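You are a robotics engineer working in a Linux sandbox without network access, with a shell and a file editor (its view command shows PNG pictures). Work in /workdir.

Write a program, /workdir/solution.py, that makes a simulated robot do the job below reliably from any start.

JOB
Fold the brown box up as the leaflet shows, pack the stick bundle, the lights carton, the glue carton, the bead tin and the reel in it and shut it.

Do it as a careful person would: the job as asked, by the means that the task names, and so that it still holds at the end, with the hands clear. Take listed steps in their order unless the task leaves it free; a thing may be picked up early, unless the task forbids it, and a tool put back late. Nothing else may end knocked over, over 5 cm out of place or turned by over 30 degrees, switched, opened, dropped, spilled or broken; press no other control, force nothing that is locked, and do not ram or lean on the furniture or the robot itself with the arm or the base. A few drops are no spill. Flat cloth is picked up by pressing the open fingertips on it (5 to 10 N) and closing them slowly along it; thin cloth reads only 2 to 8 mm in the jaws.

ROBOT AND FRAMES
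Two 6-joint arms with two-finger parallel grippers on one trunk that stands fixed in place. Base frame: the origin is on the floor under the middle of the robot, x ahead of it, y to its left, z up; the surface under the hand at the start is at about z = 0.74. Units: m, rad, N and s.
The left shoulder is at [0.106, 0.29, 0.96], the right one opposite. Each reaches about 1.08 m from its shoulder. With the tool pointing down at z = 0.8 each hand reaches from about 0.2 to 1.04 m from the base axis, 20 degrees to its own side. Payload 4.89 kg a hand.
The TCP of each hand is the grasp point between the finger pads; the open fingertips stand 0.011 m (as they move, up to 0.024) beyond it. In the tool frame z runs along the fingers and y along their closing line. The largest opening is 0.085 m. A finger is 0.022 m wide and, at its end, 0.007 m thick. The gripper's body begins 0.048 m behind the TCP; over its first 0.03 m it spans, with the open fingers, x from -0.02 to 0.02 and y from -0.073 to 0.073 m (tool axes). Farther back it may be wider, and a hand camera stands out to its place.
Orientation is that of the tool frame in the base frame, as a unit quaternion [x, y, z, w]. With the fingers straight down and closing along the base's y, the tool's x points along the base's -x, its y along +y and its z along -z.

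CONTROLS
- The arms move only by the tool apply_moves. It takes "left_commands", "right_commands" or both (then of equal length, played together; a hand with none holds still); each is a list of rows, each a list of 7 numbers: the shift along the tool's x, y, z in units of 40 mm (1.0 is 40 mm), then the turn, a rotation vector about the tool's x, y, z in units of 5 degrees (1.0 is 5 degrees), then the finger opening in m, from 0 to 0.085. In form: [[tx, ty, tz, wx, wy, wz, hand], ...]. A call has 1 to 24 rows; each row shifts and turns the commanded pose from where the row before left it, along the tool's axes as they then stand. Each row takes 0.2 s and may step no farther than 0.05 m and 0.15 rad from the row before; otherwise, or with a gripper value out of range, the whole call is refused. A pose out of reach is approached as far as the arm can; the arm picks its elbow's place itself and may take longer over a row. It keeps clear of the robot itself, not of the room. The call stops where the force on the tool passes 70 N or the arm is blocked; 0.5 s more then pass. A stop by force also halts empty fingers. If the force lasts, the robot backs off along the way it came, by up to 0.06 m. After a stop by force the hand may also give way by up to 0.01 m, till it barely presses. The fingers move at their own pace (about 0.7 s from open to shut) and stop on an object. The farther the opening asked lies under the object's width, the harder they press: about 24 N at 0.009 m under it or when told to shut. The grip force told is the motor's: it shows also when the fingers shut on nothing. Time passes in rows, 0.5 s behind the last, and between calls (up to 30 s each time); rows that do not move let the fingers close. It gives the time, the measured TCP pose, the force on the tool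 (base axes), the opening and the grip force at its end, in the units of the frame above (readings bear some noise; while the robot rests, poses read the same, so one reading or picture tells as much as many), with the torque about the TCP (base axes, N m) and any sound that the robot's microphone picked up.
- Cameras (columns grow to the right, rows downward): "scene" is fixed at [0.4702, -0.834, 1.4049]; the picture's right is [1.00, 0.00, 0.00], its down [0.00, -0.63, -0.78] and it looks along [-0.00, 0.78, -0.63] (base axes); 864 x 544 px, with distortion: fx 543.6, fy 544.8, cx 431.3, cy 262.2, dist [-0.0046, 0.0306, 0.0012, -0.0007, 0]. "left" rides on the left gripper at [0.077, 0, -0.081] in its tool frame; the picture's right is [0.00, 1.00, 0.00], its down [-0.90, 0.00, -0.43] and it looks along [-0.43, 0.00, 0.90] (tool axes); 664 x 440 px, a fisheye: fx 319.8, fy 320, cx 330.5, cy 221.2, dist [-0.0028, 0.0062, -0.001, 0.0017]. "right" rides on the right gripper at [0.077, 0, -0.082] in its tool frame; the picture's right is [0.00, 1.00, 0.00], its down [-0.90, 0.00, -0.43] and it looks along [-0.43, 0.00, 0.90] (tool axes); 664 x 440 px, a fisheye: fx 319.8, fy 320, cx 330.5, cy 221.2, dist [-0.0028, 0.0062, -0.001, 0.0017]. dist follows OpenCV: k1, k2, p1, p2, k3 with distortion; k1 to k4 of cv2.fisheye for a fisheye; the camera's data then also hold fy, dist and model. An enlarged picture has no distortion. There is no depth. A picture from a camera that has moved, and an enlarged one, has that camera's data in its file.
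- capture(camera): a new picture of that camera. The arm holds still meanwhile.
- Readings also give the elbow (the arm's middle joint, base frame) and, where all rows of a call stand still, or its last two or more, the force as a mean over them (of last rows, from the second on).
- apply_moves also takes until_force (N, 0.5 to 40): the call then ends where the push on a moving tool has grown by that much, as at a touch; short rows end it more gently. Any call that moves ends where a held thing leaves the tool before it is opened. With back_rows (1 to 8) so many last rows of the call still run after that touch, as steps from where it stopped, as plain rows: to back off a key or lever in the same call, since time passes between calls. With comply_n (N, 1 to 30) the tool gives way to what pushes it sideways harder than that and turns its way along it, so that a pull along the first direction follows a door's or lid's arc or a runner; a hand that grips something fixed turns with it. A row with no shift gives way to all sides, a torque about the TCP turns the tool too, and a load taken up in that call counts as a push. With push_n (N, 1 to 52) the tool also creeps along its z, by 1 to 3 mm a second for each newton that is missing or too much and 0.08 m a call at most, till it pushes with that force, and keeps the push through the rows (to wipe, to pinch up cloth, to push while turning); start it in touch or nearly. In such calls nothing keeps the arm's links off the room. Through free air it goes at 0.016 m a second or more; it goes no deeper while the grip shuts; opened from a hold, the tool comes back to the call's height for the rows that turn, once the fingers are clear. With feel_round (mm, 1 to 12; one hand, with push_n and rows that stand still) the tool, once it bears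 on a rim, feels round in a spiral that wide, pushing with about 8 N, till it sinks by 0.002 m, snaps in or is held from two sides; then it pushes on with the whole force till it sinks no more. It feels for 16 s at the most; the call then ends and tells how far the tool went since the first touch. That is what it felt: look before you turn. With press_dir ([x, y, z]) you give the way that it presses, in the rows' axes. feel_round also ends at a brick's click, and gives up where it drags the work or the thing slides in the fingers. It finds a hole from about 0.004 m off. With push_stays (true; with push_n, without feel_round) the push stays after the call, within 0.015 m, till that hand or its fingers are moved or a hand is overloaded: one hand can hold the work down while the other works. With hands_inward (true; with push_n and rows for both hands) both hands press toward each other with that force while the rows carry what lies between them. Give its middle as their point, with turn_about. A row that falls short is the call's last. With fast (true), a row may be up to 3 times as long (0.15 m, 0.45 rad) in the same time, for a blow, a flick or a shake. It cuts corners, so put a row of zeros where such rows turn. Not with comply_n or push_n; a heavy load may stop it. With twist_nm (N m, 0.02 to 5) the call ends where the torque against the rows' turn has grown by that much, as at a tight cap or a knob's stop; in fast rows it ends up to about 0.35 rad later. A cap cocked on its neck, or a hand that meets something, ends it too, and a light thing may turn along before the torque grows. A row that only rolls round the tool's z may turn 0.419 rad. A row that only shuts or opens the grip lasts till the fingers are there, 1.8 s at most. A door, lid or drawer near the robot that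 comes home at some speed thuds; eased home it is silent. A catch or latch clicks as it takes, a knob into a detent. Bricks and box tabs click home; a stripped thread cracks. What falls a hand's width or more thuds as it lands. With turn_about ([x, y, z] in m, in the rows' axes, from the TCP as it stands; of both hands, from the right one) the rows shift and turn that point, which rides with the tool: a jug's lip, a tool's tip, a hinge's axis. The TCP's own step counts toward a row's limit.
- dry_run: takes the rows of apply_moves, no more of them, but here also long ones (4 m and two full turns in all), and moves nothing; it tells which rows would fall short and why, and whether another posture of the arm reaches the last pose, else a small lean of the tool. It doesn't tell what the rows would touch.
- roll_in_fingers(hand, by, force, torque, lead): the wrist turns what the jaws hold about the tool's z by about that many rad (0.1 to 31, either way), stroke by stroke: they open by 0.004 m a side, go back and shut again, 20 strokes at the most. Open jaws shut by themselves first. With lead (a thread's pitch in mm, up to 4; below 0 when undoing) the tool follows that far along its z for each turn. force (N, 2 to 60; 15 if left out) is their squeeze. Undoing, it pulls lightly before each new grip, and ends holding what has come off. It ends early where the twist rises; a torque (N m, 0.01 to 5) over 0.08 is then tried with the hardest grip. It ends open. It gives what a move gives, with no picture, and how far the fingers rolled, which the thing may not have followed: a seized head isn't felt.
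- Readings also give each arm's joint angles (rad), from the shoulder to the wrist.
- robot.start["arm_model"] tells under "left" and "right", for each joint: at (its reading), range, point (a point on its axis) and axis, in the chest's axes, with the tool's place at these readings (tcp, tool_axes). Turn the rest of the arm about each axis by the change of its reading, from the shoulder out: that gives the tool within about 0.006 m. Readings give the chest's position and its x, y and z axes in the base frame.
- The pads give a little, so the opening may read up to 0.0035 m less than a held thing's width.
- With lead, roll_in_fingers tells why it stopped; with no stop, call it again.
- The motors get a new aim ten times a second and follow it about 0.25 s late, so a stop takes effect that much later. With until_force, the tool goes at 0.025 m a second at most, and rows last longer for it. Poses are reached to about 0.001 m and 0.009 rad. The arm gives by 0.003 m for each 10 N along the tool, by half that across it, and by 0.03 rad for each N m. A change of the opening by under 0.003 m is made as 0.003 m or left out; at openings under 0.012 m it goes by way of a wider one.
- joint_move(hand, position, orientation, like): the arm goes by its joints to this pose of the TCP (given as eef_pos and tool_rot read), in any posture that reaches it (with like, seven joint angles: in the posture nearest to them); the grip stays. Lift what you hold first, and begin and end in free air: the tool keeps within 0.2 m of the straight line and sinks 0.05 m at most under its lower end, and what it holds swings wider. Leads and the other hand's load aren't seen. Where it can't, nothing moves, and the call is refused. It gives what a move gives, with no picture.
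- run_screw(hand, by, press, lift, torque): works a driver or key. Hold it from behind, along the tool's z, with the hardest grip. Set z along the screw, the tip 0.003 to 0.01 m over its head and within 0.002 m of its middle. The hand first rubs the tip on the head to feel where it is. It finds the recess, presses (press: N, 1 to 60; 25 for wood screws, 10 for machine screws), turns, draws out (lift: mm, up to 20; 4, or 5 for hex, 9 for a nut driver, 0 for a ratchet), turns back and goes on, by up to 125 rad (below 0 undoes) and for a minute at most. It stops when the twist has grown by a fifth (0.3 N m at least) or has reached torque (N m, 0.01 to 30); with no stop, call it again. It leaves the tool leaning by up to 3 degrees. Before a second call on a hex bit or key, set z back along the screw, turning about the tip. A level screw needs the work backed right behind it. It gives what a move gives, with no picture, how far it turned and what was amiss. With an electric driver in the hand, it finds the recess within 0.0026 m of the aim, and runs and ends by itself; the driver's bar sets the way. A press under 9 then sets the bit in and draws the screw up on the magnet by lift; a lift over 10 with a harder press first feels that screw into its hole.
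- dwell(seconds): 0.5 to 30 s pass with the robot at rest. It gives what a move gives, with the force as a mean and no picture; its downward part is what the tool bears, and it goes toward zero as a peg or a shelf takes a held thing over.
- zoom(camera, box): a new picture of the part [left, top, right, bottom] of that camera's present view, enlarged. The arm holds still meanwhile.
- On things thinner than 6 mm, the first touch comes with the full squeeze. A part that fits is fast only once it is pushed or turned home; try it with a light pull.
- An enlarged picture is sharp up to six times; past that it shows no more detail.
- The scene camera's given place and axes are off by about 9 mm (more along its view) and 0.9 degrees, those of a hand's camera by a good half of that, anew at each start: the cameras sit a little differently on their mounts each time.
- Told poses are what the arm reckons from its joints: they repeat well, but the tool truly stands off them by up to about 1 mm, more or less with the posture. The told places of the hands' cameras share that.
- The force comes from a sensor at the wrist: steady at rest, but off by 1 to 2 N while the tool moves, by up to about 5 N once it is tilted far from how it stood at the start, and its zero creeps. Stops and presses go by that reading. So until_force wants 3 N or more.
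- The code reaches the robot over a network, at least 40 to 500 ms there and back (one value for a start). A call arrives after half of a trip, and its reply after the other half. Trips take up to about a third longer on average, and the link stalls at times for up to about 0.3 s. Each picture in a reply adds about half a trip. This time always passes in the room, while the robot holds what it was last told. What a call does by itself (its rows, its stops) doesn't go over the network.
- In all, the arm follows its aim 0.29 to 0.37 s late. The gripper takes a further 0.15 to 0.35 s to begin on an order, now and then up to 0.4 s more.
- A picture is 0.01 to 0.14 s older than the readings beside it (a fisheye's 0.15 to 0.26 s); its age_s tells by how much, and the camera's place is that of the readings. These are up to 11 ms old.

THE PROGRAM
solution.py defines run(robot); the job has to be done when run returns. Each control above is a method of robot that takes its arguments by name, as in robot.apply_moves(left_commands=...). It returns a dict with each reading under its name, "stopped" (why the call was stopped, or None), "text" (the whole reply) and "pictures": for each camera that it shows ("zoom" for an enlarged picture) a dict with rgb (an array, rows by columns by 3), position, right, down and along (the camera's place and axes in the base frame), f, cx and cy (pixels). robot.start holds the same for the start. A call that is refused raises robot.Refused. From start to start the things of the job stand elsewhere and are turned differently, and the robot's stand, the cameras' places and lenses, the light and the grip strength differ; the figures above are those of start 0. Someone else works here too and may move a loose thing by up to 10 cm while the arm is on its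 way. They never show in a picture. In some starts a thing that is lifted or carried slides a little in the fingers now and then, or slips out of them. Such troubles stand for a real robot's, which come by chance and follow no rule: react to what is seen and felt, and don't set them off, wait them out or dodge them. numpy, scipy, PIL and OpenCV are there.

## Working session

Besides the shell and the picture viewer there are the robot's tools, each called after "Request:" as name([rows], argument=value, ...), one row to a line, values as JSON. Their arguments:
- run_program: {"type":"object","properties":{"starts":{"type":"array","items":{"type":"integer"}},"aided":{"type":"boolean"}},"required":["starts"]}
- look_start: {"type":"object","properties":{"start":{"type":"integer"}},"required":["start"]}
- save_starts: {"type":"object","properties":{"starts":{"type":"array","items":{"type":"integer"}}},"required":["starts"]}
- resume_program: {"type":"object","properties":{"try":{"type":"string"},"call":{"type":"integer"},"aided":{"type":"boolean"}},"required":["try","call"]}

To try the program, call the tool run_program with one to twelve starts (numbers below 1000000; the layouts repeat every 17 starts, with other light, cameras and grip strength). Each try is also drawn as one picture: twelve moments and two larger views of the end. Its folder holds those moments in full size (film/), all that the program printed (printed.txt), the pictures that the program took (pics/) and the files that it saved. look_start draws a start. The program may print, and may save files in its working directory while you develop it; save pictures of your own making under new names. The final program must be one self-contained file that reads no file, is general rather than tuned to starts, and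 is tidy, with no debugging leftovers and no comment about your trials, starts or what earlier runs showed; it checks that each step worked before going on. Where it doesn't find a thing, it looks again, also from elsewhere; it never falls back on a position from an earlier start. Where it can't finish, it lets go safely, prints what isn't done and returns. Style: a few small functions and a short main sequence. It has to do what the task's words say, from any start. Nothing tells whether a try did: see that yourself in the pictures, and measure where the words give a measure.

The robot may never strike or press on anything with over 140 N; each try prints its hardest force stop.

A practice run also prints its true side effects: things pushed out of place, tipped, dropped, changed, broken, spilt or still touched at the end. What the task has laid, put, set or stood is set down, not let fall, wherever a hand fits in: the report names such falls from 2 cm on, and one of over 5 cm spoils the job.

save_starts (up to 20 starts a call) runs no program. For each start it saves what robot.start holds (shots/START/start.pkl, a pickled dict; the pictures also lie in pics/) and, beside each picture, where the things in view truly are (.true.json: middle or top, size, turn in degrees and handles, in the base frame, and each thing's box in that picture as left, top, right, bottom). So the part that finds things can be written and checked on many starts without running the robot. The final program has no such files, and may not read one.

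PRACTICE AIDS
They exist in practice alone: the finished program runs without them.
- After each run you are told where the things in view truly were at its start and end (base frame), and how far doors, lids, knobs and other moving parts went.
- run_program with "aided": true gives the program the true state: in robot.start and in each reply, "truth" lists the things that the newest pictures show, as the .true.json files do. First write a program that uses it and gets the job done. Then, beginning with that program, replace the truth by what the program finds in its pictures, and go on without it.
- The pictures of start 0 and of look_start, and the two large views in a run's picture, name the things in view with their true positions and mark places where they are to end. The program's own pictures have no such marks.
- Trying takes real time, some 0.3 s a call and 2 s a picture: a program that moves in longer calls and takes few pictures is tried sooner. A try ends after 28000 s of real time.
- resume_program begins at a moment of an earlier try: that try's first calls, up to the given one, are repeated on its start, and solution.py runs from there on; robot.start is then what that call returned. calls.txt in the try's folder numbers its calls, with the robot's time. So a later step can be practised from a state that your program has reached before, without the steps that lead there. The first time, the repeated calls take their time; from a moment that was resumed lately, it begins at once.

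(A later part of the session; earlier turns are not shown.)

```bash
cd /workdir && ls && wc -l src/* && cat src/10_motion.py
```

```text
__pycache__
dev
pics
runs
shots
solution.py
src
start0
  182 src/10_motion.py
   99 src/20_view.py
  171 src/25_box.py
   57 src/30_scene.py
  138 src/35_room.py
  217 src/40_fold.py
  163 src/50_pack.py
   54 src/60_shut.py
   50 src/70_main.py
 1131 total
from functools import partial

import cv2
import numpy as np
from scipy.optimize import least_squares, minimize
from scipy.spatial.transform import Rotation

HANDS = ("left", "right")
SIDES = {"left": 1, "right": -1}
DOWN = np.diag([-1.0, 1.0, -1.0])


class Failed(Exception):
    """A step that could not be done."""


# ---------------------------------------------------------------- poses (mm, degrees)

def sin(degrees):
    return np.sin(np.radians(degrees))


def cos(degrees):
    return np.cos(np.radians(degrees))


def rot(axis, degrees):
    return Rotation.from_euler(axis, degrees, degrees=True).as_matrix()


def pose(position=(0, 0, 0), rotation=np.eye(3)):
    matrix = np.eye(4)
    matrix[:3, :3], matrix[:3, 3] = rotation, position
    return matrix


def carry(frame, points):
    return np.asarray(points, float) @ frame[:3, :3].T + frame[:3, 3]


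def tip_length(opening):
    """How far the fingertips stand beyond the TCP."""
    return np.sqrt(57.15 ** 2 - (opening / 2 - 5.6) ** 2) - 32.65


def tips(frame, point, rotation, opening, at=(0, 0, 0)):
    """Waypoint that puts `at` (tool axes, from midway between the fingertips) on a point of a frame."""
    tcp = np.asarray(point, float) - rotation @ (np.asarray(at, float) + [0, 0, tip_length(opening)])
    return frame @ pose(tcp, rotation), opening


def shifted(waypoint, by):
    return pose(by) @ waypoint[0], waypoint[1]


def unit(vector):
    return vector / np.linalg.norm(vector, axis=-1, keepdims=True)


def leaned(about_x=0.0, about_y=0.0, yaw=0.0):
    return rot("x", about_x) @ rot("y", about_y) @ rot("z", yaw) @ DOWN


def within_reach(hand, frame, point, yaw=0.0, opening=0.0):
    """Waypoint with the fingers down, leaning only as far as the arm needs to reach it with ease."""
    away = frame[:3, :3].T @ ((carry(frame, point) - (60, 420 * SIDES[hand], 0)) * (1, 1, 0))
    distance = np.linalg.norm(away)
    lean = np.clip((distance - np.clip(distance, 330, 760)) / 266, -0.36, 0.36)
    turn = Rotation.from_rotvec(np.cross(unit(away), (0, 0, 1)) * lean).as_matrix()
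    return tips(frame, point, turn @ leaned(yaw=yaw), opening)


def posture(hand, matrix):
    """For TCP poses: the wrist's distance from the arm's base axis, the arm's stretch and its last joint's angle."""
    side = SIDES[hand]
    wrist = matrix[..., :3, 3] - 242 * matrix[..., :3, 2] - (60, 420 * side, 960)
    radius = np.hypot(wrist[..., 0], wrist[..., 1])
    heading = np.arctan2(wrist[..., 1], wrist[..., 0]) + side * np.arcsin(np.minimum(134 / radius, 1))
    across = np.stack([-np.sin(heading), np.cos(heading), 0 * heading], -1)
    axis = unit(np.cross(across, matrix[..., :3, 2]))
    stretch = np.linalg.norm(wrist + 134 * side * across + 100 * axis, axis=-1)
    twist = np.arctan2((axis * matrix[..., :3, 1]).sum(-1), (axis * matrix[..., :3, 0]).sum(-1))
    return radius, stretch, np.degrees(twist)


# ---------------------------------------------------------------- the arms

class Arms:
    """Turns lists of waypoints (TCP pose, opening) into rows and keeps the commanded poses."""

    def __init__(self, robot):
        self.robot = robot
        self.reading = robot.start
        self.aim = {h: (self.tcp(h), min(85.0, self.opening(h))) for h in HANDS}
        self.mounts = np.zeros((2, 6))
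        self.travel_height = 890.0
        self.carrying = False

    def tcp(self, hand):
        rotation = Rotation.from_quat(self.reading[hand + "_tool_rot"]).as_matrix()
        return pose(1000 * np.array(self.reading[hand + "_eef_pos"]), rotation)

    def opening(self, hand):
        return 1000 * self.reading[hand + "_width"]

    def force(self, hand):
        return np.array(self.reading[hand + "_force"])

    def wait(self, seconds):
        self.reading = self.robot.dwell(seconds=seconds)

    def go(self, step=40.0, touch=None, **paths):
        """Move through the waypoints, `step` mm a row. With `touch` (N), tell whether a touch ended it."""
        rows = self._spread({h: p if isinstance(p, list) else [p] for h, p in paths.items()}, step)
        options = {"until_force": touch} if touch else {}
        while rows:
            commands = {h + "_commands": self._commands(h, [r[h] for r in rows[:24]]) for h in rows[0]}
            self.reading = self.robot.apply_moves(**commands, **options)
            why = self.reading["stopped"]
            self.aim.update(rows[:24][-1])
            if "out of reach" in self.reading["text"]:
                log("REACH", [l for l in self.reading["text"].split("\n") if "out of reach" in l])  # dev
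                self.aim = {h: (self.tcp(h), self.aim[h][1]) for h in HANDS}
                raise Failed("a pose was out of the arm's reach")
            if not why:
                rows = rows[24:]
                continue
            log("STOP", why[:150])  # dev
            idle = dict(self.aim)
            self.aim = {h: (self.tcp(h), self.aim[h][1]) for h in HANDS}
            if touch and "as much as was asked" in why:
                return True
            if "left the tool" not in why or self.carrying:
                raise Failed("a move was stopped: " + why)
            rows = [{**idle, **r} for r in rows[int(why.split("row ")[1].split()[0]) - 1:]]
        return False

    def _spread(self, paths, step):
        rows, now = [], {h: self.aim[h] for h in paths}
        for k in range(max(map(len, paths.values()))):
            goal = {h: p[min(k, len(p) - 1)] for h, p in paths.items()}
            shift = {h: goal[h][0][:3, 3] - now[h][0][:3, 3] for h in paths}
            turn = {h: Rotation.from_matrix(now[h][0][:3, :3].T @ goal[h][0][:3, :3]) for h in paths}
            count = 1 + int(max(max(np.linalg.norm(shift[h]) / step, turn[h].magnitude() / 0.14) for h in paths))
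            for part in np.arange(1, count + 1) / count:
                rows.append({h: (pose(now[h][0][:3, 3] + part * shift[h],
                                      now[h][0][:3, :3] @ (turn[h] ** part).as_matrix()),
                                 now[h][1] + part * (goal[h][1] - now[h][1])) for h in paths})
            now = goal
        return rows

    def _commands(self, hand, waypoints):
        commands, before = [], self.aim[hand][0]
        for matrix, opening in waypoints:
            change, before = np.linalg.inv(before) @ matrix, matrix
            turn = Rotation.from_matrix(change[:3, :3]).as_rotvec(degrees=True)
            commands.append([*map(float, change[:3, 3] / 40), *map(float, turn / 5),
                             float(np.clip(opening, 0, 85)) / 1000])
        return commands

    def over(self, hand, waypoint, height):
        """Path that rises to a height, crosses over and comes down on a waypoint."""
        def raised(w):
            return shifted(w, (0, 0, max(0.0, height - w[0][2, 3])))
        (start, opening), goal = raised(self.aim[hand]), raised(waypoint)
        half = Rotation.from_matrix(start[:3, :3].T @ goal[0][:3, :3]) ** 0.5
        middle = pose((start[:3, 3] + goal[0][:3, 3]) / 2, start[:3, :3] @ half.as_matrix())
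        if abs(posture(hand, middle)[2] - (posture(hand, start)[2] + posture(hand, goal[0])[2]) / 2) > 90:
            middle = middle @ pose(rotation=rot("z", 180))
        return [(start, opening), (middle, opening), goal, waypoint]

    def glide(self, **paths):
        """Moves through free air and comes to rest; the pose then measured counts as the commanded one."""
        self.go(**{h: path + path[-1:] * 2 for h, path in paths.items()})
        self.aim.update({h: (self.tcp(h), self.aim[h][1]) for h in paths})

    def travel(self, **waypoints):
        self.glide(**{h: self.over(h, w, self.travel_height) for h, w in waypoints.items()})

    def rise(self, hand):
        height = max(0.0, self.travel_height - self.aim[hand][0][2, 3])
        self.go(step=20, **{hand: shifted(self.aim[hand], (0, 0, height))})
```

```bash
cd /workdir && cat src/20_view.py src/25_box.py
```

```text
# ---------------------------------------------------------------- pictures

TABLE_Z = 740.0


def on_table(x, y, angle):
    return pose((x, y, TABLE_Z), rot("z", angle))


def heading(frame):
    return np.degrees(np.arctan2(frame[1, 0], frame[0, 0]))


def apart(one, other, per_degree):
    change = np.linalg.inv(one) @ other
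    return np.linalg.norm(change[:3, 3]) + per_degree * abs(heading(change))


class View:
    """A hand camera's picture and its colour classes."""

    def __init__(self, picture, hand, mounts):
        self.lens, self.row, self.mounts = picture, HANDS.index(hand), mounts
        self.told = pose(1000 * np.array(picture["position"]),
                         Rotation.from_matrix(np.transpose([picture[k] for k in ("right", "down", "along")])).as_matrix())
        self.rgb = picture["rgb"].astype(np.float32)
        red, green, blue = np.moveaxis(np.log(self.rgb + 5), 2, 0)
        self.warmth, self.greenness = red - blue, green - red
        self.lit = self.rgb.max(2) > 90
        self.tan = self.lit * np.clip((self.warmth - 0.36) / 0.15, -1, 1)
        self.green = (self.rgb.max(2) > 40) * np.clip((self.greenness - 0.1) / 0.08, -1, 1)

    def camera(self):
        mount = self.mounts[self.row]
        return self.told @ pose(mount[:3], Rotation.from_rotvec(mount[3:], degrees=True).as_matrix())

    def project(self, points):
        local, lens = carry(np.linalg.inv(self.camera()), points), self.lens
        radius = np.hypot(local[..., 0], local[..., 1]) + 1e-9
        angle = np.arctan2(radius, local[..., 2])
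        scale = angle * np.polyval([*lens["dist"][::-1], 1], np.minimum(angle, 1.5) ** 2) / radius
        return local[..., :2] * scale[..., None] * (lens["f"], lens["fy"]) + (lens["cx"], lens["cy"])

    def sample(self, layer, pixels):
        return cv2.remap(layer.astype(np.float32), pixels.astype(np.float32), None, cv2.INTER_LINEAR)

    def plan(self, layer, frame, half, cell, height=0.0):
        """A layer as seen from straight above, on a level square round a frame; rows run along its y."""
        steps = np.arange(-(half // cell), half // cell + 1) * cell
        x, y = np.meshgrid(steps, steps)
        return self.sample(layer, self.project(carry(frame, np.dstack([x, y, np.full(x.shape, height)]))))


def snap(arms, hand):
    arms.wait(0.5)
    reply = arms.robot.capture(camera=hand)
    note_truth(reply, hand)  # dev
    return View(reply["pictures"][hand], hand, arms.mounts)


def search(views, layer, points, weights, centre, span, cell, angles):
    """Where near a frame a template of weighted points agrees best with a layer, and how well (1 is fully)."""
    points = np.asarray(points, float)
    rim, size = int(np.hypot(*points.T[:2]).max() // cell) + 1, 2 * (span // cell) + 1
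    plans, best = {}, (-1, centre)
    for z in set(points[:, 2]):
        stack = np.array([v.plan(getattr(v, layer), centre, span + rim * cell, cell, z) for v in views])
        plans[z] = stack.sum(0) / np.maximum((stack != 0).sum(0), 1)
    for angle in angles:
        corners = np.rint((points @ rot("z", angle).T)[:, :2] / cell).astype(int) + rim
        score = sum(w * plans[z][j:j + size, i:i + size] for (i, j), z, w in zip(corners, points[:, 2], weights))
        j, i = np.array(np.unravel_index(score.argmax(), score.shape)) - size // 2
        if score.max() / len(points) > best[0]:
            best = score.max() / len(points), centre @ pose((i * cell, j * cell, 0), rot("z", angle))
    return best[1], best[0]


def border(corners, spacing):
    """Points along a polygon's edges, and the outward normals there."""
    corners = np.asarray(corners, float)
    edges = np.roll(corners, -1, 0) - corners
    sense = np.sign(cv2.contourArea(corners.astype(np.float32), True))
    points, normals = [], []
    for corner, edge in zip(corners, edges):
        count = int(np.ceil(np.linalg.norm(edge) / spacing))
        points += [(*(corner + edge * (k + 0.5) / count), 0) for k in range(count)]
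        normals += [sense * unit(np.array([edge[1], -edge[0], 0]))] * count
    return np.array(points), np.array(normals)


def straddling(points, normals, width):
    """Template of points just inside an outline (weight 1) and just outside it (weight -1)."""
    return np.r_[points - width * normals, points + width * normals], np.repeat([1, -1], len(points))


def rectangle(left, right, low, high):
    return [(left, low), (right, low), (right, high), (left, high)]


# ---------------------------------------------------------------- the box
# Its frame lies under the middle of the base; y points to the front wall, and the lid lies toward -y.

CARD = 3.0
SIDE_X, WALL_Y, EAR_Y, WING_X = 81.3, 86.7, 83.2, 75.7
LID_Y, FLAP_Y, TUCK = -137.8, -300.8, 42.3


def blank():
    """Each panel's parent, crease (a point on it and the way across it) and outline in the flat blank."""
    panels = {
        "base": (None, (0, -WALL_Y), (0, 1), rectangle(-SIDE_X, SIDE_X, -WALL_Y, WALL_Y)),
        "front": ("base", (0, WALL_Y), (0, 1), rectangle(-83, 83, WALL_Y, 137.6)),
        "rim": ("front", (0, 137.6), (0, 1), rectangle(-79, 79, 137.6, 144.4)),
        "inner": ("rim", (0, 144.4), (0, 1), [(79, 144.4), (76.3, 194), (-76.3, 194), (-79, 144.4)]),
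        "back": (None, (0, -WALL_Y), (0, -1), rectangle(-83, 83, LID_Y, -WALL_Y)),
        "lid": ("back", (0, LID_Y), (0, -1), rectangle(-77.5, 77.5, FLAP_Y, LID_Y)),
        "flap": ("lid", (0, FLAP_Y), (0, -1), [(72, FLAP_Y), (-72, FLAP_Y), (-60, -343), (60, -343)])}
    ear = np.array([(84.5, EAR_Y), (131, EAR_Y), (130.7, 123.5), (121, 143), (84.5, 143)])
    wing = np.array([(WING_X, -143.3), (96, -154), (109, -170), (119.4, -192), (119.2, -277.8), (WING_X, -295)])
    for side in (-1, 1):
        panels["tab", side] = "inner", (0, 194), (0, 1), rectangle(side * 30, side * 62, 193, 196.8)
        panels["side", side] = "base", (side * SIDE_X, 0), (side, 0), rectangle(side * SIDE_X, side * 132.8, -84.7, 84.7)
        panels["wing", side] = "lid", (side * WING_X, 0), (side, 0), wing * (side, 1)
        for end in (-1, 1):
            panels["ear", side, end] = ("side", side), (0, end * EAR_Y), (0, end), ear * (side, end)
    return panels


PANELS = blank()
BORDERS = {name: border(panel[3], 6) for name, panel in PANELS.items()}


def folded(frame, angles):
    """For each panel, the matrix that takes it from the flat blank to where it is."""
    places = {None: frame}
    for name, (parent, point, across, _) in PANELS.items():
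        crease = np.array([*point, CARD / 2])
        turn = Rotation.from_rotvec(np.array([across[1], -across[0], 0]) * angles.get(name, 0), degrees=True).as_matrix()
        places[name] = places[parent] @ pose(crease - turn @ crease, turn)
    return places


def silhouette(view, places):
    mask = np.zeros(view.lit.shape, np.uint8)
    for name, (points, _) in BORDERS.items():
        for height in (0, CARD):
            pixels = view.project(carry(places[name], points + (0, 0, height)))
            cv2.fillPoly(mask, [np.rint(16 * pixels).astype(np.int32)], 1, shift=4)
    return cv2.morphologyEx(mask, cv2.MORPH_CLOSE, np.ones((3, 3)))


def find_edges(view, places, reach):
    """Pairs points of the box's outline with card-to-table edges up to `reach` pixels off."""
    mask, steps = silhouette(view, places), np.arange(-reach - 3, reach + 3.1, 0.5)
    parts, pixels, ways = [], [], []
    for name, (points, normals) in BORDERS.items():
        low, high, ahead = (view.project(carry(places[name], points + shift))
                            for shift in (0, (0, 0, CARD), np.cross(normals, (0, 0, 1))))
        across = unit(ahead - low) @ [[0, 1], [-1, 0]]
        for way in (across, -across):
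            upper = ((high - low) * way).sum(1) > 0
            start = np.where(upper[:, None], high, low)
            line = start[:, None] + steps[:, None] * way[:, None]
            outer = ~view.sample(mask, line[:, (steps > 1.6) & (steps < 6)]).any(1)
            warmth, lit = view.sample(view.warmth, line), view.sample(view.lit, line) > 0.5
            drop = warmth[:, 4:-8] - warmth[:, 8:-4]
            valid = lit[:, :-12] & lit[:, 12:] & (warmth[:, :-12] > 0.36) & (abs(warmth[:, 12:] - 0.16) < 0.22)
            peak = (drop * valid - 0.005 * abs(steps[6:-6])).argmax(1)[:, None]
            slope = np.maximum(-np.diff(np.take_along_axis(warmth, peak + np.arange(2, 11), 1)), 1e-6) ** 2
            offset = steps[peak + 6] + slope @ np.arange(-1.75, 2, 0.5)[:, None] / slope.sum(1, keepdims=True)
            good = outer & (np.take_along_axis(drop * valid, peak, 1)[:, 0] > 0.18)
            parts.append((name, (points + np.outer(upper, (0, 0, CARD)))[good]))
            pixels.append((start + offset * way)[good])
            ways.append(way[good])
    return parts, np.concatenate(pixels), np.concatenate(ways)


def fit(views, frame, angles, loose=(), calibrate=False):
    """Adjusts the box's place, its loose creases and, if asked, the cameras' mounts to the edges that are seen.

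    Returns the frame, the angles and the fewest outline points that lie on an edge in any of the views."""
    spread = np.r_[50, 50, 20, [4] * len(loose), [4, 4, 4, 0.4, 0.4, 0.4] * 2 * calibrate]

    def state(x):
        if calibrate:
            views[0].mounts[:] = x[-12:].reshape(2, 6)
        return frame @ pose((*x[:2], 0), rot("z", x[2])), {**angles, **{n: angles[n] + d for n, d in zip(loose, x[3:])}}

    def misses(x):
        places = folded(*state(x))
        return [((view.project(np.concatenate([carry(places[name], points) for name, points in parts])) - pixels) * ways).sum(1)
                for view, (parts, pixels, ways) in zip(views, edges)]
    x = np.zeros(len(spread))
    for reach in (14, 6, 3):
        edges = [find_edges(view, folded(*state(x)), reach) for view in views]
        x = least_squares(lambda x: np.concatenate(misses(x) + [x / spread]), x, loss="cauchy", f_scale=reach / 4,
                          x_scale=np.minimum(spread, 3), max_nfev=12).x
    return (*state(x), min(int((abs(miss) < 1.3).sum()) for miss in misses(x)))


def align(view, frame, angles):
    """The box's place to a few millimetres, also if it has been moved some way."""
    shape = (view.plan(silhouette(view, folded(frame, angles)), frame, 520, 4) > 0.5).astype(np.uint8)
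    bands = [np.argwhere(band)[::7, ::-1] * 4 - 520
             for band in (shape - cv2.erode(shape, np.ones((7, 7))), cv2.dilate(shape, np.ones((7, 7))) - shape)]
    points = np.pad(np.concatenate(bands), ((0, 0), (0, 1)))
    return search([view], "tan", points, np.repeat([1, -1], [len(b) for b in bands]), frame, 140, 4, range(-30, 31, 2))[0]


def crease_angle(view, frame, angles, name):
    """The angle of a crease at which the box covers most card and least table; the expected one where all are alike."""
    def cover(angle):
        return view.tan[silhouette(view, folded(frame, {**angles, name: angle})) > 0].sum() - abs(angle - angles[name])
    return max(range(0, 111, 5), key=cover)


class Box:
    """Where the box is and how its panels stand, as the hand cameras last saw it."""

    def __init__(self, arms, frame):
        self.arms, self.frame, self.angles = arms, frame, dict.fromkeys(PANELS, 0.0)

    def view(self, hand, point, yaw=0.0):
        self.arms.travel(**{hand: within_reach(hand, self.frame, point, yaw)})
        return snap(self.arms, hand)

    def measure(self, view, expected=()):
        """Measures the box anew, and the creases named with their expected angles; tells how far it had moved."""
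        angles = {**self.angles, **dict(expected)}
        loose = {*expected, *(n for n in (("side", 1), ("side", -1), "base", "back") if 5 < angles[n] != 90)}
        frame, _, agreeing = fit([view], align(view, self.frame, angles), angles, loose)
        for name in expected:
            angles[name] = crease_angle(view, frame, angles, name)
        frame, angles, agreeing = fit([view], frame, angles, loose)
        note_look(self, frame, angles, agreeing)  # dev
        if agreeing < 45:
            return None
        before, self.frame, self.angles = self.frame, frame, angles
        return apart(before, frame, 2)

    def look(self, hand, y=0.0, expected=()):
        """Measures the box from above, and from other places if the first picture is unclear."""
        low = self.arms.travel_height - TABLE_Z + 40
        for point in ((-10, y, low), (-50, y, low + 70), (30, y, low + 110)):
            moved = self.measure(self.view(hand, point), expected)
            if moved is not None:
                return moved
        raise Failed("the box could not be made out")

    def park(self, *hands):
        for hand in hands:
            self.arms.rise(hand)
        self.arms.travel(**{h: within_reach(h, self.frame, (-20, 300 * SIDES[h], 250)) for h in hands})

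    def calibrate(self):
        """Finds how the cameras sit on their mounts, from pictures of the blank from far apart and turned about."""
        views = []
        for hand, side in SIDES.items():
            away = np.linalg.inv(self.frame) @ (60, 420 * side, 0, 1)
            facing = np.degrees(np.arctan2(-away[1], -away[0])) + 12 * side
            views += [self.view(hand, (0, y * side - 40, z), yaw)
                      for y, z, yaw in ((210, 230, 0), (60, 260, facing + 100), (60, 260, facing - 100), (-40, 180, 0))]
            self.park(hand)
        self.arms.mounts[:] = 0
        self.frame, _, agreeing = fit(views, align(views[-1], self.frame, self.angles), self.angles, calibrate=True)
        note_look(self, self.frame, self.angles, agreeing); log("mount", self.arms.mounts.ravel())  # dev
        if agreeing < 60:
            raise Failed("the pictures of the blank do not agree")
```

```bash
cd /workdir && cat src/30_scene.py src/35_room.py src/40_fold.py
```

```text
# ---------------------------------------------------------------- the workplace

TABLE = rectangle(-400, 400, -655, 655)
TRAY = rectangle(-95, 95, -150, 150)
LEAFLET_DRAWINGS = ((100, 43, 53, 32), (-100, 41, 37, 30), (-152, 121, 45, 27), (54, 120, 30, 26), (149, 190, 42, 17))


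def locate(views, layer, template, angles, cell=8):
    """Searches the whole workplace coarsely, then finely round the best place."""
    frame, _ = search(views, layer, *template, on_table(650, -50, 0), 72 * cell, cell, angles)
    return search(views, layer, *template, frame, 30, 3, np.arange(-4, 4.1, 0.5))


def table_template():
    points, weights = straddling(*border(TABLE, 40), 12)
    near = points[:, 0] < 100
    return points[near], -weights[near]


def leaflet_template():
    """Points in and around the brown drawings of the leaflet, which leans back from its foot at x = 0."""
    points, weights = [], []
    for y, z, half_width, half_height in LEAFLET_DRAWINGS:
        for size, weight in ((0.6, 1), (1.45, -1)):
            for angle in range(0, 360, 45):
                height = 10 * round((z + size * half_height * sin(angle)) / 10)
                points.append((0.577 * height, y + size * half_width * cos(angle), height))
                weights.append(weight)
    return points, weights


def blank_template():
    points, normals = (np.concatenate(parts) for parts in zip(*(border(p[3], 20) for p in PANELS.values())))
    outer = [all(cv2.pointPolygonTest(np.float32(p[3]), tuple(point[:2]), False) < 0 for p in PANELS.values())
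             for point in points + 10 * normals]
    return straddling(points[outer], normals[outer], 10)


def survey(arms):
    """Finds the table, the leaflet, the tray and the flat box; looks from elsewhere if one of them stays unclear."""
    wanted = {"table": ("tan", table_template(), range(-88, 90, 2)),
              "leaflet": ("tan", leaflet_template(), range(-80, 81, 4)),
              "tray": ("green", straddling(*border(TRAY, 25), 12), range(-90, 90, 5)),
              "box": ("tan", blank_template(), range(-80, 81, 3))}
    views = []
    for x, y in ((430, 280), (360, 200), (520, 360)):
        for tilt in (10, -30):
            arms.travel(**{h: (pose((x, y * SIDES[h], 1200), leaned(0, tilt)), 0.0) for h in HANDS})
            views += [snap(arms, h) for h in HANDS]
        found = {name: locate(views, *how) for name, how in wanted.items()}
        log({k: (F[:2, 3].round(), round(heading(F), 1), round(float(q), 2)) for k, (F, q) in found.items()})  # dev
        unclear = [name for name, (_, score) in found.items() if score < 0.35]
        if not unclear:
            return {name: frame for name, (frame, _) in found.items()}
    raise Failed("could not find the " + " or the ".join(unclear))


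def holder(hand, x, y, lean):
    """Where and how a hand holds the box down: leaning to its own side, camera outward."""
    side = SIDES[hand]
    return hand, (x, y, CARD), leaned(-lean * side, 0, -90 * side)


def steps():
    """The steps in their order; for each the holding hand's pose, then the other poses that need most room."""
    table = {}
    for side in (1, -1):
        table["side", side] = [holder("left", -45 * side, 35, 35), ("right", (150.8 * side, 35, 0), DOWN)]
    for side, end in ((-1, 1), (-1, -1), (1, -1), (1, 1)):
        hand, other = HANDS[::end]
        table["ear", side, end] = [holder(other, 0, -25 * end, 22), (hand, (112 * side, 120 * end, 15), leaned(0, 5 * side)),
                                   (hand, (60 * side, 124 * end, 9), leaned(-12 * end, 12 * side))]
    table["front"] = [holder("right", 0, -20, 30), ("left", (0, 212, 0), leaned(yaw=-90))]
    table["back"] = [holder("left", 0, 25, 20), ("right", (0, -361, 0), leaned(yaw=90)),
                     ("right", (0, -340, 60), leaned(32, 0, 90))]
    table["wing", 1] = [("left", (-25, -230, CARD), leaned(-22, -25)), ("right", (137.4, -235, 0), DOWN)]
    table["wing", -1] = [holder("left", 35, -195, 27), ("right", (-137.4, -225, 0), DOWN)]
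    table["flap"] = [holder("left", 0, -195, 27), ("right", (0, -361, 0), leaned(yaw=90))]
    table["finish"] = [("left", (0, -60, 10), DOWN), ("left", (22, -20, 10), leaned(yaw=-90)),
                       ("left", (0, 88, 47), leaned(-40, 0, -90)), ("left", (0, 50, 53), leaned(-8, 0, -90)),
                       ("right", (0, -380, 60), leaned(35))]
    return table


STEPS = steps()


def outside(frame, boxes, points, low, high):
    """How far points of the box's frame lie outside a rectangle of another frame, for many places of the box."""
    relative = np.linalg.inv(frame) @ boxes
    local = points @ np.swapaxes(relative[..., :2, :3], -1, -2) + relative[..., None, :2, 3]
    return np.maximum(low - local, local - high).max(-1)


def clearance(place, boxes, points, radius):
    """The least gap between balls that ride with the box and the leaflet or the filled tray."""
    points = np.asarray(points, float)
    foot = np.c_[0.577 * np.maximum(points[:, 2] - 0.5 * radius, 0), np.full(len(points), -210)]
    tray = outside(place["tray"], boxes, points, TRAY[0], TRAY[2]) + 1000 * (points[:, 2] - radius > 35)
    return np.minimum(outside(place["leaflet"], boxes, points, foot, (193, 210)), tray).min(-1) - radius


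def support(place, boxes, points):
    return -outside(place["table"], boxes, np.asarray(points, float), TABLE[0], TABLE[2]).max(-1)


def reach_margin(hand, matrix):
    radius, stretch, twist = posture(hand, matrix)
    return np.min([radius - 275, 812 - posture(hand, pose((0, 0, 100)) @ matrix)[1], 3 * (172 - abs(twist))], 0)


def room_to_lie(place, boxes, angles):
    places = folded(np.eye(4), {**angles, "base": 0, "back": 0})
    outline = np.concatenate([carry(places[name], np.r_[np.c_[panel[3], np.zeros(len(panel[3]))], border(panel[3], 25)[0]])
                              for name, panel in PANELS.items() if name[0] != "tab" and name not in ("base", "rim")])
    return np.minimum(clearance(place, boxes, outline, 0), support(place, boxes, [(-70, 70, 0), (70, 70, 0), (0, -200, 0)]))


def room_to_work(place, boxes, step):
    margins = []
    for hand, point, rotation in STEPS[step]:
        margins.append(reach_margin(hand, boxes @ tips(np.eye(4), point, rotation, 0)[0]))
        margins.append(clearance(place, boxes, [point + rotation @ (0, y, 0) for y in (-15, 15)], 13))
        margins.append(clearance(place, boxes, [point + rotation @ (x, 0, -122) for x in (-15, 65)], 40))
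        if point[2] == 0:
            margins.append(support(place, boxes, [point + rotation @ (0, y, 0) for y in (-21, 21)]))
    return np.min(margins, 0)


def best_place(place, frame, angles, step):
    """A place for the box that has room for this step, serves the next ones too and is not far off."""
    turns = np.arange(-45, 46, 5.0) if angles.get("back", 0) < 10 else np.zeros(1)
    x, y, turn = np.meshgrid(np.arange(-200, 201, 10.0), np.arange(-200, 201, 10.0), turns, indexing="ij")

    def moved(x, y, turn):
        spin = pose(rotation=rot("z", 90)) - np.diag([0, 0, 1, 1])
        matrix = np.multiply.outer(cos(turn), np.diag([1, 1, 0, 0])) + np.multiply.outer(sin(turn), spin) + np.diag([0, 0, 1, 1])
        matrix[..., 0, 3], matrix[..., 1, 3] = x, y
        return frame @ matrix
    boxes, order = moved(x, y, turn), list(STEPS)
    lying = room_to_lie(place, boxes, angles)
    score = -0.05 * np.hypot(x, y) - 0.2 * abs(turn) - 8 * (np.hypot(x, y) + abs(turn) > 0) - 8 * (turn != 0)
    for later, name in enumerate(order[order.index(step):]):
        margin = np.clip(np.minimum(lying, room_to_work(place, boxes, name)), -60, 14)
        score += 4 * margin + 8 * np.minimum(margin - 4, 0) if later == 0 else 0.3 * 0.8 ** later * margin
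        if step == "back":
            score += 2 * np.minimum(margin.max((0, 1)), 10)
    parts = np.linspace(0, 1, 8)
    for k in np.argsort(-score, None):
        way = room_to_lie(place, moved(parts * x.flat[k], parts * y.flat[k], parts * turn.flat[k]), angles)
        if way.min() >= min(way[0], 3) - 1:
            return boxes.reshape(-1, 4, 4)[k]


def press_down(arms, depth, **waypoints):
    """Lands fingertips on the card; a touch on the way down means that the box is not where it was seen."""
    arms.travel(**{h: shifted(w, (0, 0, 65)) for h, w in waypoints.items()})
    if arms.go(touch=8, **{h: shifted(w, (0, 0, 7)) for h, w in waypoints.items()}):
        raise Failed("the box was not where it had been seen")
    arms.go(step=5, **{h: shifted(w, (0, 0, -depth)) for h, w in waypoints.items()})


def slide(box, goal):
    """Drags the box under lightly pressing fingertips; the second hand, on the lid, turns it."""
    spots = {"left": (0, 15, CARD), "right": (0, -235, CARD)} if box.angles["back"] < 10 else {"left": (0, 0, CARD)}
    press_down(box.arms, 3.2, **{h: within_reach(h, box.frame, spot) for h, spot in spots.items()})
    start, turn = box.frame, heading(goal) - heading(box.frame)
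    frames = [on_table(*(start[:2, 3] + part * (goal - start)[:2, 3]), heading(start) + part * turn)
              for part in np.linspace(0.2, 1.06, 5)]
    box.arms.go(step=10, **{h: [shifted(within_reach(h, frame, spot), (0, 0, -3.2)) for frame in frames]
                            for h, spot in spots.items()})
    box.frame = goal
    box.arms.go(step=10, **{h: shifted(box.arms.aim[h], (0, 0, 20)) for h in spots})
    box.park(*spots)
    box.look("right")


def make_room(box, place, step):
    """Slides the box to where the step has room, if it lacks that where the box lies."""
    def room(frame):
        return min(room_to_lie(place, frame, box.angles), room_to_work(place, frame, step))
    if room(box.frame) >= 6 and step != "back":
        return
    goal = best_place(place, box.frame, box.angles, step)
    log("room", step, round(room(box.frame)), "->", goal[:2, 3].round(), round(heading(goal)), round(room(goal)))  # dev
    for _ in range(5):
        off = np.linalg.norm(goal[:2, 3] - box.frame[:2, 3])
        if off < 3 or off < 25 and room(box.frame) >= min(6, room(goal) - 3) and abs(heading(goal) - heading(box.frame)) < 4:
            return
        box.park("right")
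        slide(box, goal)
        if box.angles["back"] >= 10:
            goal = best_place(place, box.frame, box.angles, step)


# ---------------------------------------------------------------- folding

class Scoop:
    """Lifts the free edge of a panel with two fingertips and swings the panel about its crease.

    Its frame lies on the table under the crease, with x pointing from the free edge to the crease."""

    OPENING, SPAN = 30.0, 43.0

    def __init__(self, box, step, most_lean):
        self.arms, self.most_lean, self.angle = box.arms, most_lean, box.angles[step]
        self.hand, point, rotation = STEPS[step][1]
        crease, across = (np.array([*part, 0]) for part in PANELS[step][1:3])
        distance = (point - crease) @ across
        local = pose(point - distance * across, rot("z", np.degrees(np.arctan2(-across[1], -across[0]))))
        self.frame, self.reach, self.upright = box.frame @ local, distance - 18, local[:3, :3].T @ rotation

    def at(self, x, z, yaw=0.0, roll=0.0, lean=0.0, finger=0.0, depth=0.0):
        rotation = rot("z", -yaw) @ rot("x", roll) @ rot("y", -min(lean, self.most_lean)) @ self.upright
        corner = self.upright.T @ (11, finger * self.SPAN / 2, depth)
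        return tips(self.frame, (x, finger * self.SPAN / 2, z), rotation, self.OPENING, corner)

    def on_arc(self, angle, short=0.0, lean=0.0, depth=0.0, **how):
        radius = self.reach - short
        return self.at(-radius * cos(angle) - 1.5 * sin(angle), 1.5 + radius * sin(angle) - 1.5 * cos(angle),
                       lean=lean, depth=depth, **how)

    def go(self, path, step=6.0):
        self.arms.go(step=step, **{self.hand: path})

    def swing(self, arc, step=6.0):
        self.go([self.on_arc(*at) for at in arc], step)

    def push(self):
        return -(self.frame[:3, 0] @ self.arms.force(self.hand))

    def lift_edge(self):
        """One finger presses on the edge and drags it up while the other stays low, swings in and takes over."""
        first = {"yaw": 4.0, "finger": 1}
        self.arms.travel(**{self.hand: self.at(-self.reach - 7, 10, **first)})
        if self.angle > 20:
            return
        self.go(self.at(-self.reach - 6, -0.8, **first), 4)
        show(self.arms, self.frame, "down", [self.hand])  # dev
        idle, x = self.push(), -self.reach + 3.5
        for _ in range(4):
            self.go(self.at(x, -0.8, **first), 4)
            show(self.arms, self.frame, "edge", [self.hand])  # dev
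            missing = 13 - (self.push() - idle)
            if missing < 2:
                break
            x += min(missing / 3, 2.5)
        else:
            raise Failed("a fingertip missed the edge of the card")
        roll = np.degrees(np.arcsin(7.5 / self.SPAN))
        self.go([self.at(x, -0.8 + 7.5 * k / 2, roll=roll * k / 2, **first) for k in (1, 2)]
                + [self.at(x - 3, 8, yaw=-6, roll=roll, lean=6, finger=1)])
        self.frame = self.frame @ pose((x + self.reach - 5, 0, 0))
        self.go([self.on_arc(np.degrees(height / self.reach), short, lean, 6, roll=r, finger=-1, yaw=-10)
                 for height, short, r, lean in ((10, 4.5, roll, 13), (16, 4, roll, 22), (24, 3, 0, 27))])
        show(self.arms, self.frame, "lifted", [self.hand])  # dev


def overfold(box, step, top):
    """Folds a short panel well past its place and holds it there, since it springs back by two fifths."""
    scoop = Scoop(box, step, 0)
    scoop.lift_edge()
    scoop.swing([(48, 2, 0, 7), (60, 0, 0, 9), (72, 0, 0, 10)] + [(a, 11.5) for a in (*range(88, top, 16), top)])
    show(box.arms, scoop.frame, "top", [scoop.hand])  # dev
    box.arms.wait(12)
    scoop.swing([(a, 11.5) for a in range(top - 20, int(0.6 * top) - 35, -15)], 10)


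def fold_ear(box, step):
    """Pushes an ear round with a fingertip, low down so that its side wall is not pushed over."""
    (_, side, end), arms, hand = step, box.arms, STEPS[step][1][0]

    def at(angle, lift=0.0):
        along = np.array([-side * sin(angle), end * cos(angle), 0])
        normal = np.array([side * cos(angle), end * sin(angle), 0])
        lean = np.interp(angle, [-18, 20, 75, 110, 150], [5, 12, 24, 24, 18])
        half = 11 * abs(normal[0]) + 9 * abs(normal[1])
        rotation = Rotation.from_rotvec(np.cross([0, 0, 1], normal) * lean, degrees=True).as_matrix() @ DOWN
        point = np.array([side * (SIDE_X + 1), end * EAR_Y, 5 + half * sin(lean) + lift])
        return tips(box.frame, point + 44 * along + (CARD / 2 + half * cos(lean)) * normal, rotation, 0)
    arms.travel(**{hand: at(-24, 12)})
    arms.go(step=8, **{hand: [at(a) for a in range(-18, 151, 12)]})
    show(arms, box.frame, "ear", [hand])  # dev
    arms.wait(12)
    arms.go(step=12, **{hand: [at(a) for a in range(135, 59, -15)] + [at(60, 80)]})


def raise_front(box, step):
    scoop = Scoop(box, step, 90)
    scoop.lift_edge()
    scoop.swing([(22, 3, 27, 7), (35, 2, 25, 8), (50, 1, 22, 10), (70, 0, 18, 12)] + [(a, 14, 15) for a in (85, 95, 102)], 8)
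    box.arms.wait(5)
    scoop.swing([(a, 14, 15) for a in (85, 70, 55, 42)], 10)


def roll_front(box):
    """One finger leads the inner wall over the ears, the other backs the front wall; then they pinch.

    The path spirals inward, so that the crease of the inner wall takes more of the bend than that of the rim."""
    def at(y, z, opening, lean=0.0):
        return tips(box.frame, (-35, y, z), rot("y", -15) @ leaned(-lean), opening, (0, -opening / 2, 0))
    arms = box.arms
    if box.angles["inner"] < 20:
        path = [at(WALL_Y + 98 * cos(a) + 12, 2 + 98 * sin(a), 44, 5) for a in (box.angles["front"] - 15, 65, 80)]
        path += [at(y, z, 44) for y, z in ((94, 104), (75, 102), (60, 91), (51, 75), (49, 58))]
    else:
        path = [at(y, 77, 60, 40) for y in (100, 72, 54, 46)] + [at(46, 66, 54, 25), at(49, 56, 46, 5)]
    arms.travel(left=path[0])
    box.angles.update(rim=45, inner=55)
    arms.go(step=5, left=path[1:])
    arms.go(step=2.5, left=[at(*point) for point in ((51, 49, 40), (54, 41, 35), (64, 31, 25), (74, 26, 14.5))])
    arms.go(left=[(at(79, 26, 9.5)[0], 5.0)] * 4)
    show(arms, box.frame, "pinch", ["left"])  # dev
    if arms.opening("left") > 11.5:
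        raise Failed("the inner wall did not close on the ears")


def lock_front(box):
    """Presses the rim of the pinched wall down, so that the tabs go into their slots."""
    def at(y, z):
        return tips(box.frame, (45, y, z), rot("y", 10) @ leaned(15, 0, 90), 0)
    arms = box.arms
    arms.go(step=20, right=shifted(arms.aim["right"], (0, 0, 70)))
    arms.glide(right=[at(20, 110), at(81, 80)])
    idle, clicked = arms.force("right")[2], False
    for z in range(52, 25, -2):
        arms.go(step=4, right=at(81, z))
        show(arms, box.frame, f"z{z}", ["right"], quiet=True)  # dev
        clicked = clicked or "click" in arms.reading["text"]
        if arms.force("right")[2] - idle > (38 if clicked else 52):
            break
    arms.go(left=[(arms.aim["left"][0], 30.0)] * 4)
    arms.go(step=4, right=[at(81, z - 2)] * 3)
    show(arms, box.frame, "home", ["right"])  # dev
    arms.go(step=15, right=[at(81, 80), at(-30, 160)])
    if not clicked:
        raise Failed("the tabs did not click into their slots")


def fold_front(box, step):
    if box.angles["front"] < 35:
        raise_front(box, step)
        box.look("left", 110, {"front": 55})
    if box.angles["front"] < 35:
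        raise Failed("the front wall did not come up")
    roll_front(box)
    lock_front(box)
    box.angles.update({name: 90 for name in ("rim", "inner", ("side", 1), ("side", -1), ("ear", 1, 1), ("ear", -1, 1))})
    box.park("right")


def raise_back(box, step):
    scoop = Scoop(box, step, 90)
    scoop.lift_edge()
    scoop.swing([(a, 2, lean, depth) for a, lean, depth in
                 ((10, 30, 10), (20, 32, 14), (30, 32, 16), (40, 30, 18), (50, 25, 18), (60, 20, 20), (70, 15, 20))]
                + [(a, 22, 12) for a in (80, 90, 103)], 15)
    box.arms.travel_height = 970
    box.arms.wait(12)
    scoop.swing([(a, 22, 12) for a in (90, 78, 66, 54)] + [(45, 10, 30), (36, 10, 30), (33, -25, 30)], 20)


def lid_sweep(box, step):
    """Waypoints by which the holding hand lays the raised lid flat on the table."""
    _, (x, y, _), rotation = STEPS[step][0]
    return [tips(box.frame, rot("x", -angle) @ (x, y + WALL_Y, 9) - (0, WALL_Y, 0), rotation, 0)
            for angle in (75, 60, 45, 30, 15, 5, 0)]


def level_base(box):
    """Laying the lid flat rocks the tray up; a light push on the front wall brings it back if it stays there."""
    path = [tips(box.frame, rot("x", angle) @ (0, 170, 56) - (0, WALL_Y, 0), leaned(-10, 0, -90), 0) for angle in range(46, 0, -9)]
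    box.arms.travel(left=path[0])
    box.arms.go(step=10, left=path)
    box.park("left")
    box.angles.update(base=0, back=30)
    box.look("right", -40)


def fold(box, place, step):
    """One crease: make room, hold the box down, look, fold, look again and let go."""
    action, expected, least = {
        "side": (partial(overfold, top=146), 82, 72), "ear": (fold_ear, 86, 60), "front": (fold_front, 90, 84),
        "back": (raise_back, 40, 22), "wing": (partial(overfold, top=160), 93, 87),
        "flap": (partial(overfold, top=100), 56, 45)}[step if isinstance(step, str) else step[0]]
    arms, ((holding, point, rotation), (working, *_), *_) = box.arms, STEPS[step]
    on_lid = PANELS[step][0] == "lid"
    beside = (-330 if on_lid else 85 * SIDES[working])
    make_room(box, place, step)
    box.park(working)
    if on_lid:
        sweep = lid_sweep(box, step)
        arms.travel(**{holding: sweep[0]})
        arms.go(step=12, **{holding: sweep})
        arms.go(step=5, **{holding: shifted(sweep[-1], (0, 0, -18))})
        box.angles.update(base=30, back=0)
    else:
        press_down(arms, 8, **{holding: tips(box.frame, point, rotation, 0)})
    show(arms, box.frame, "held", [holding])  # dev
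    if box.look(working, beside) > 20:
        raise Failed("the box was moved")
    action(box, step)
    box.look(working, beside, {step: expected})
    box.park(working)
    if on_lid:
        arms.go(step=10, **{holding: sweep[::-1]})
        level_base(box)
    box.park(holding)
    if box.angles[step] < least:
        raise Failed(f"{step} stands at only {box.angles[step]:.0f} degrees")
```

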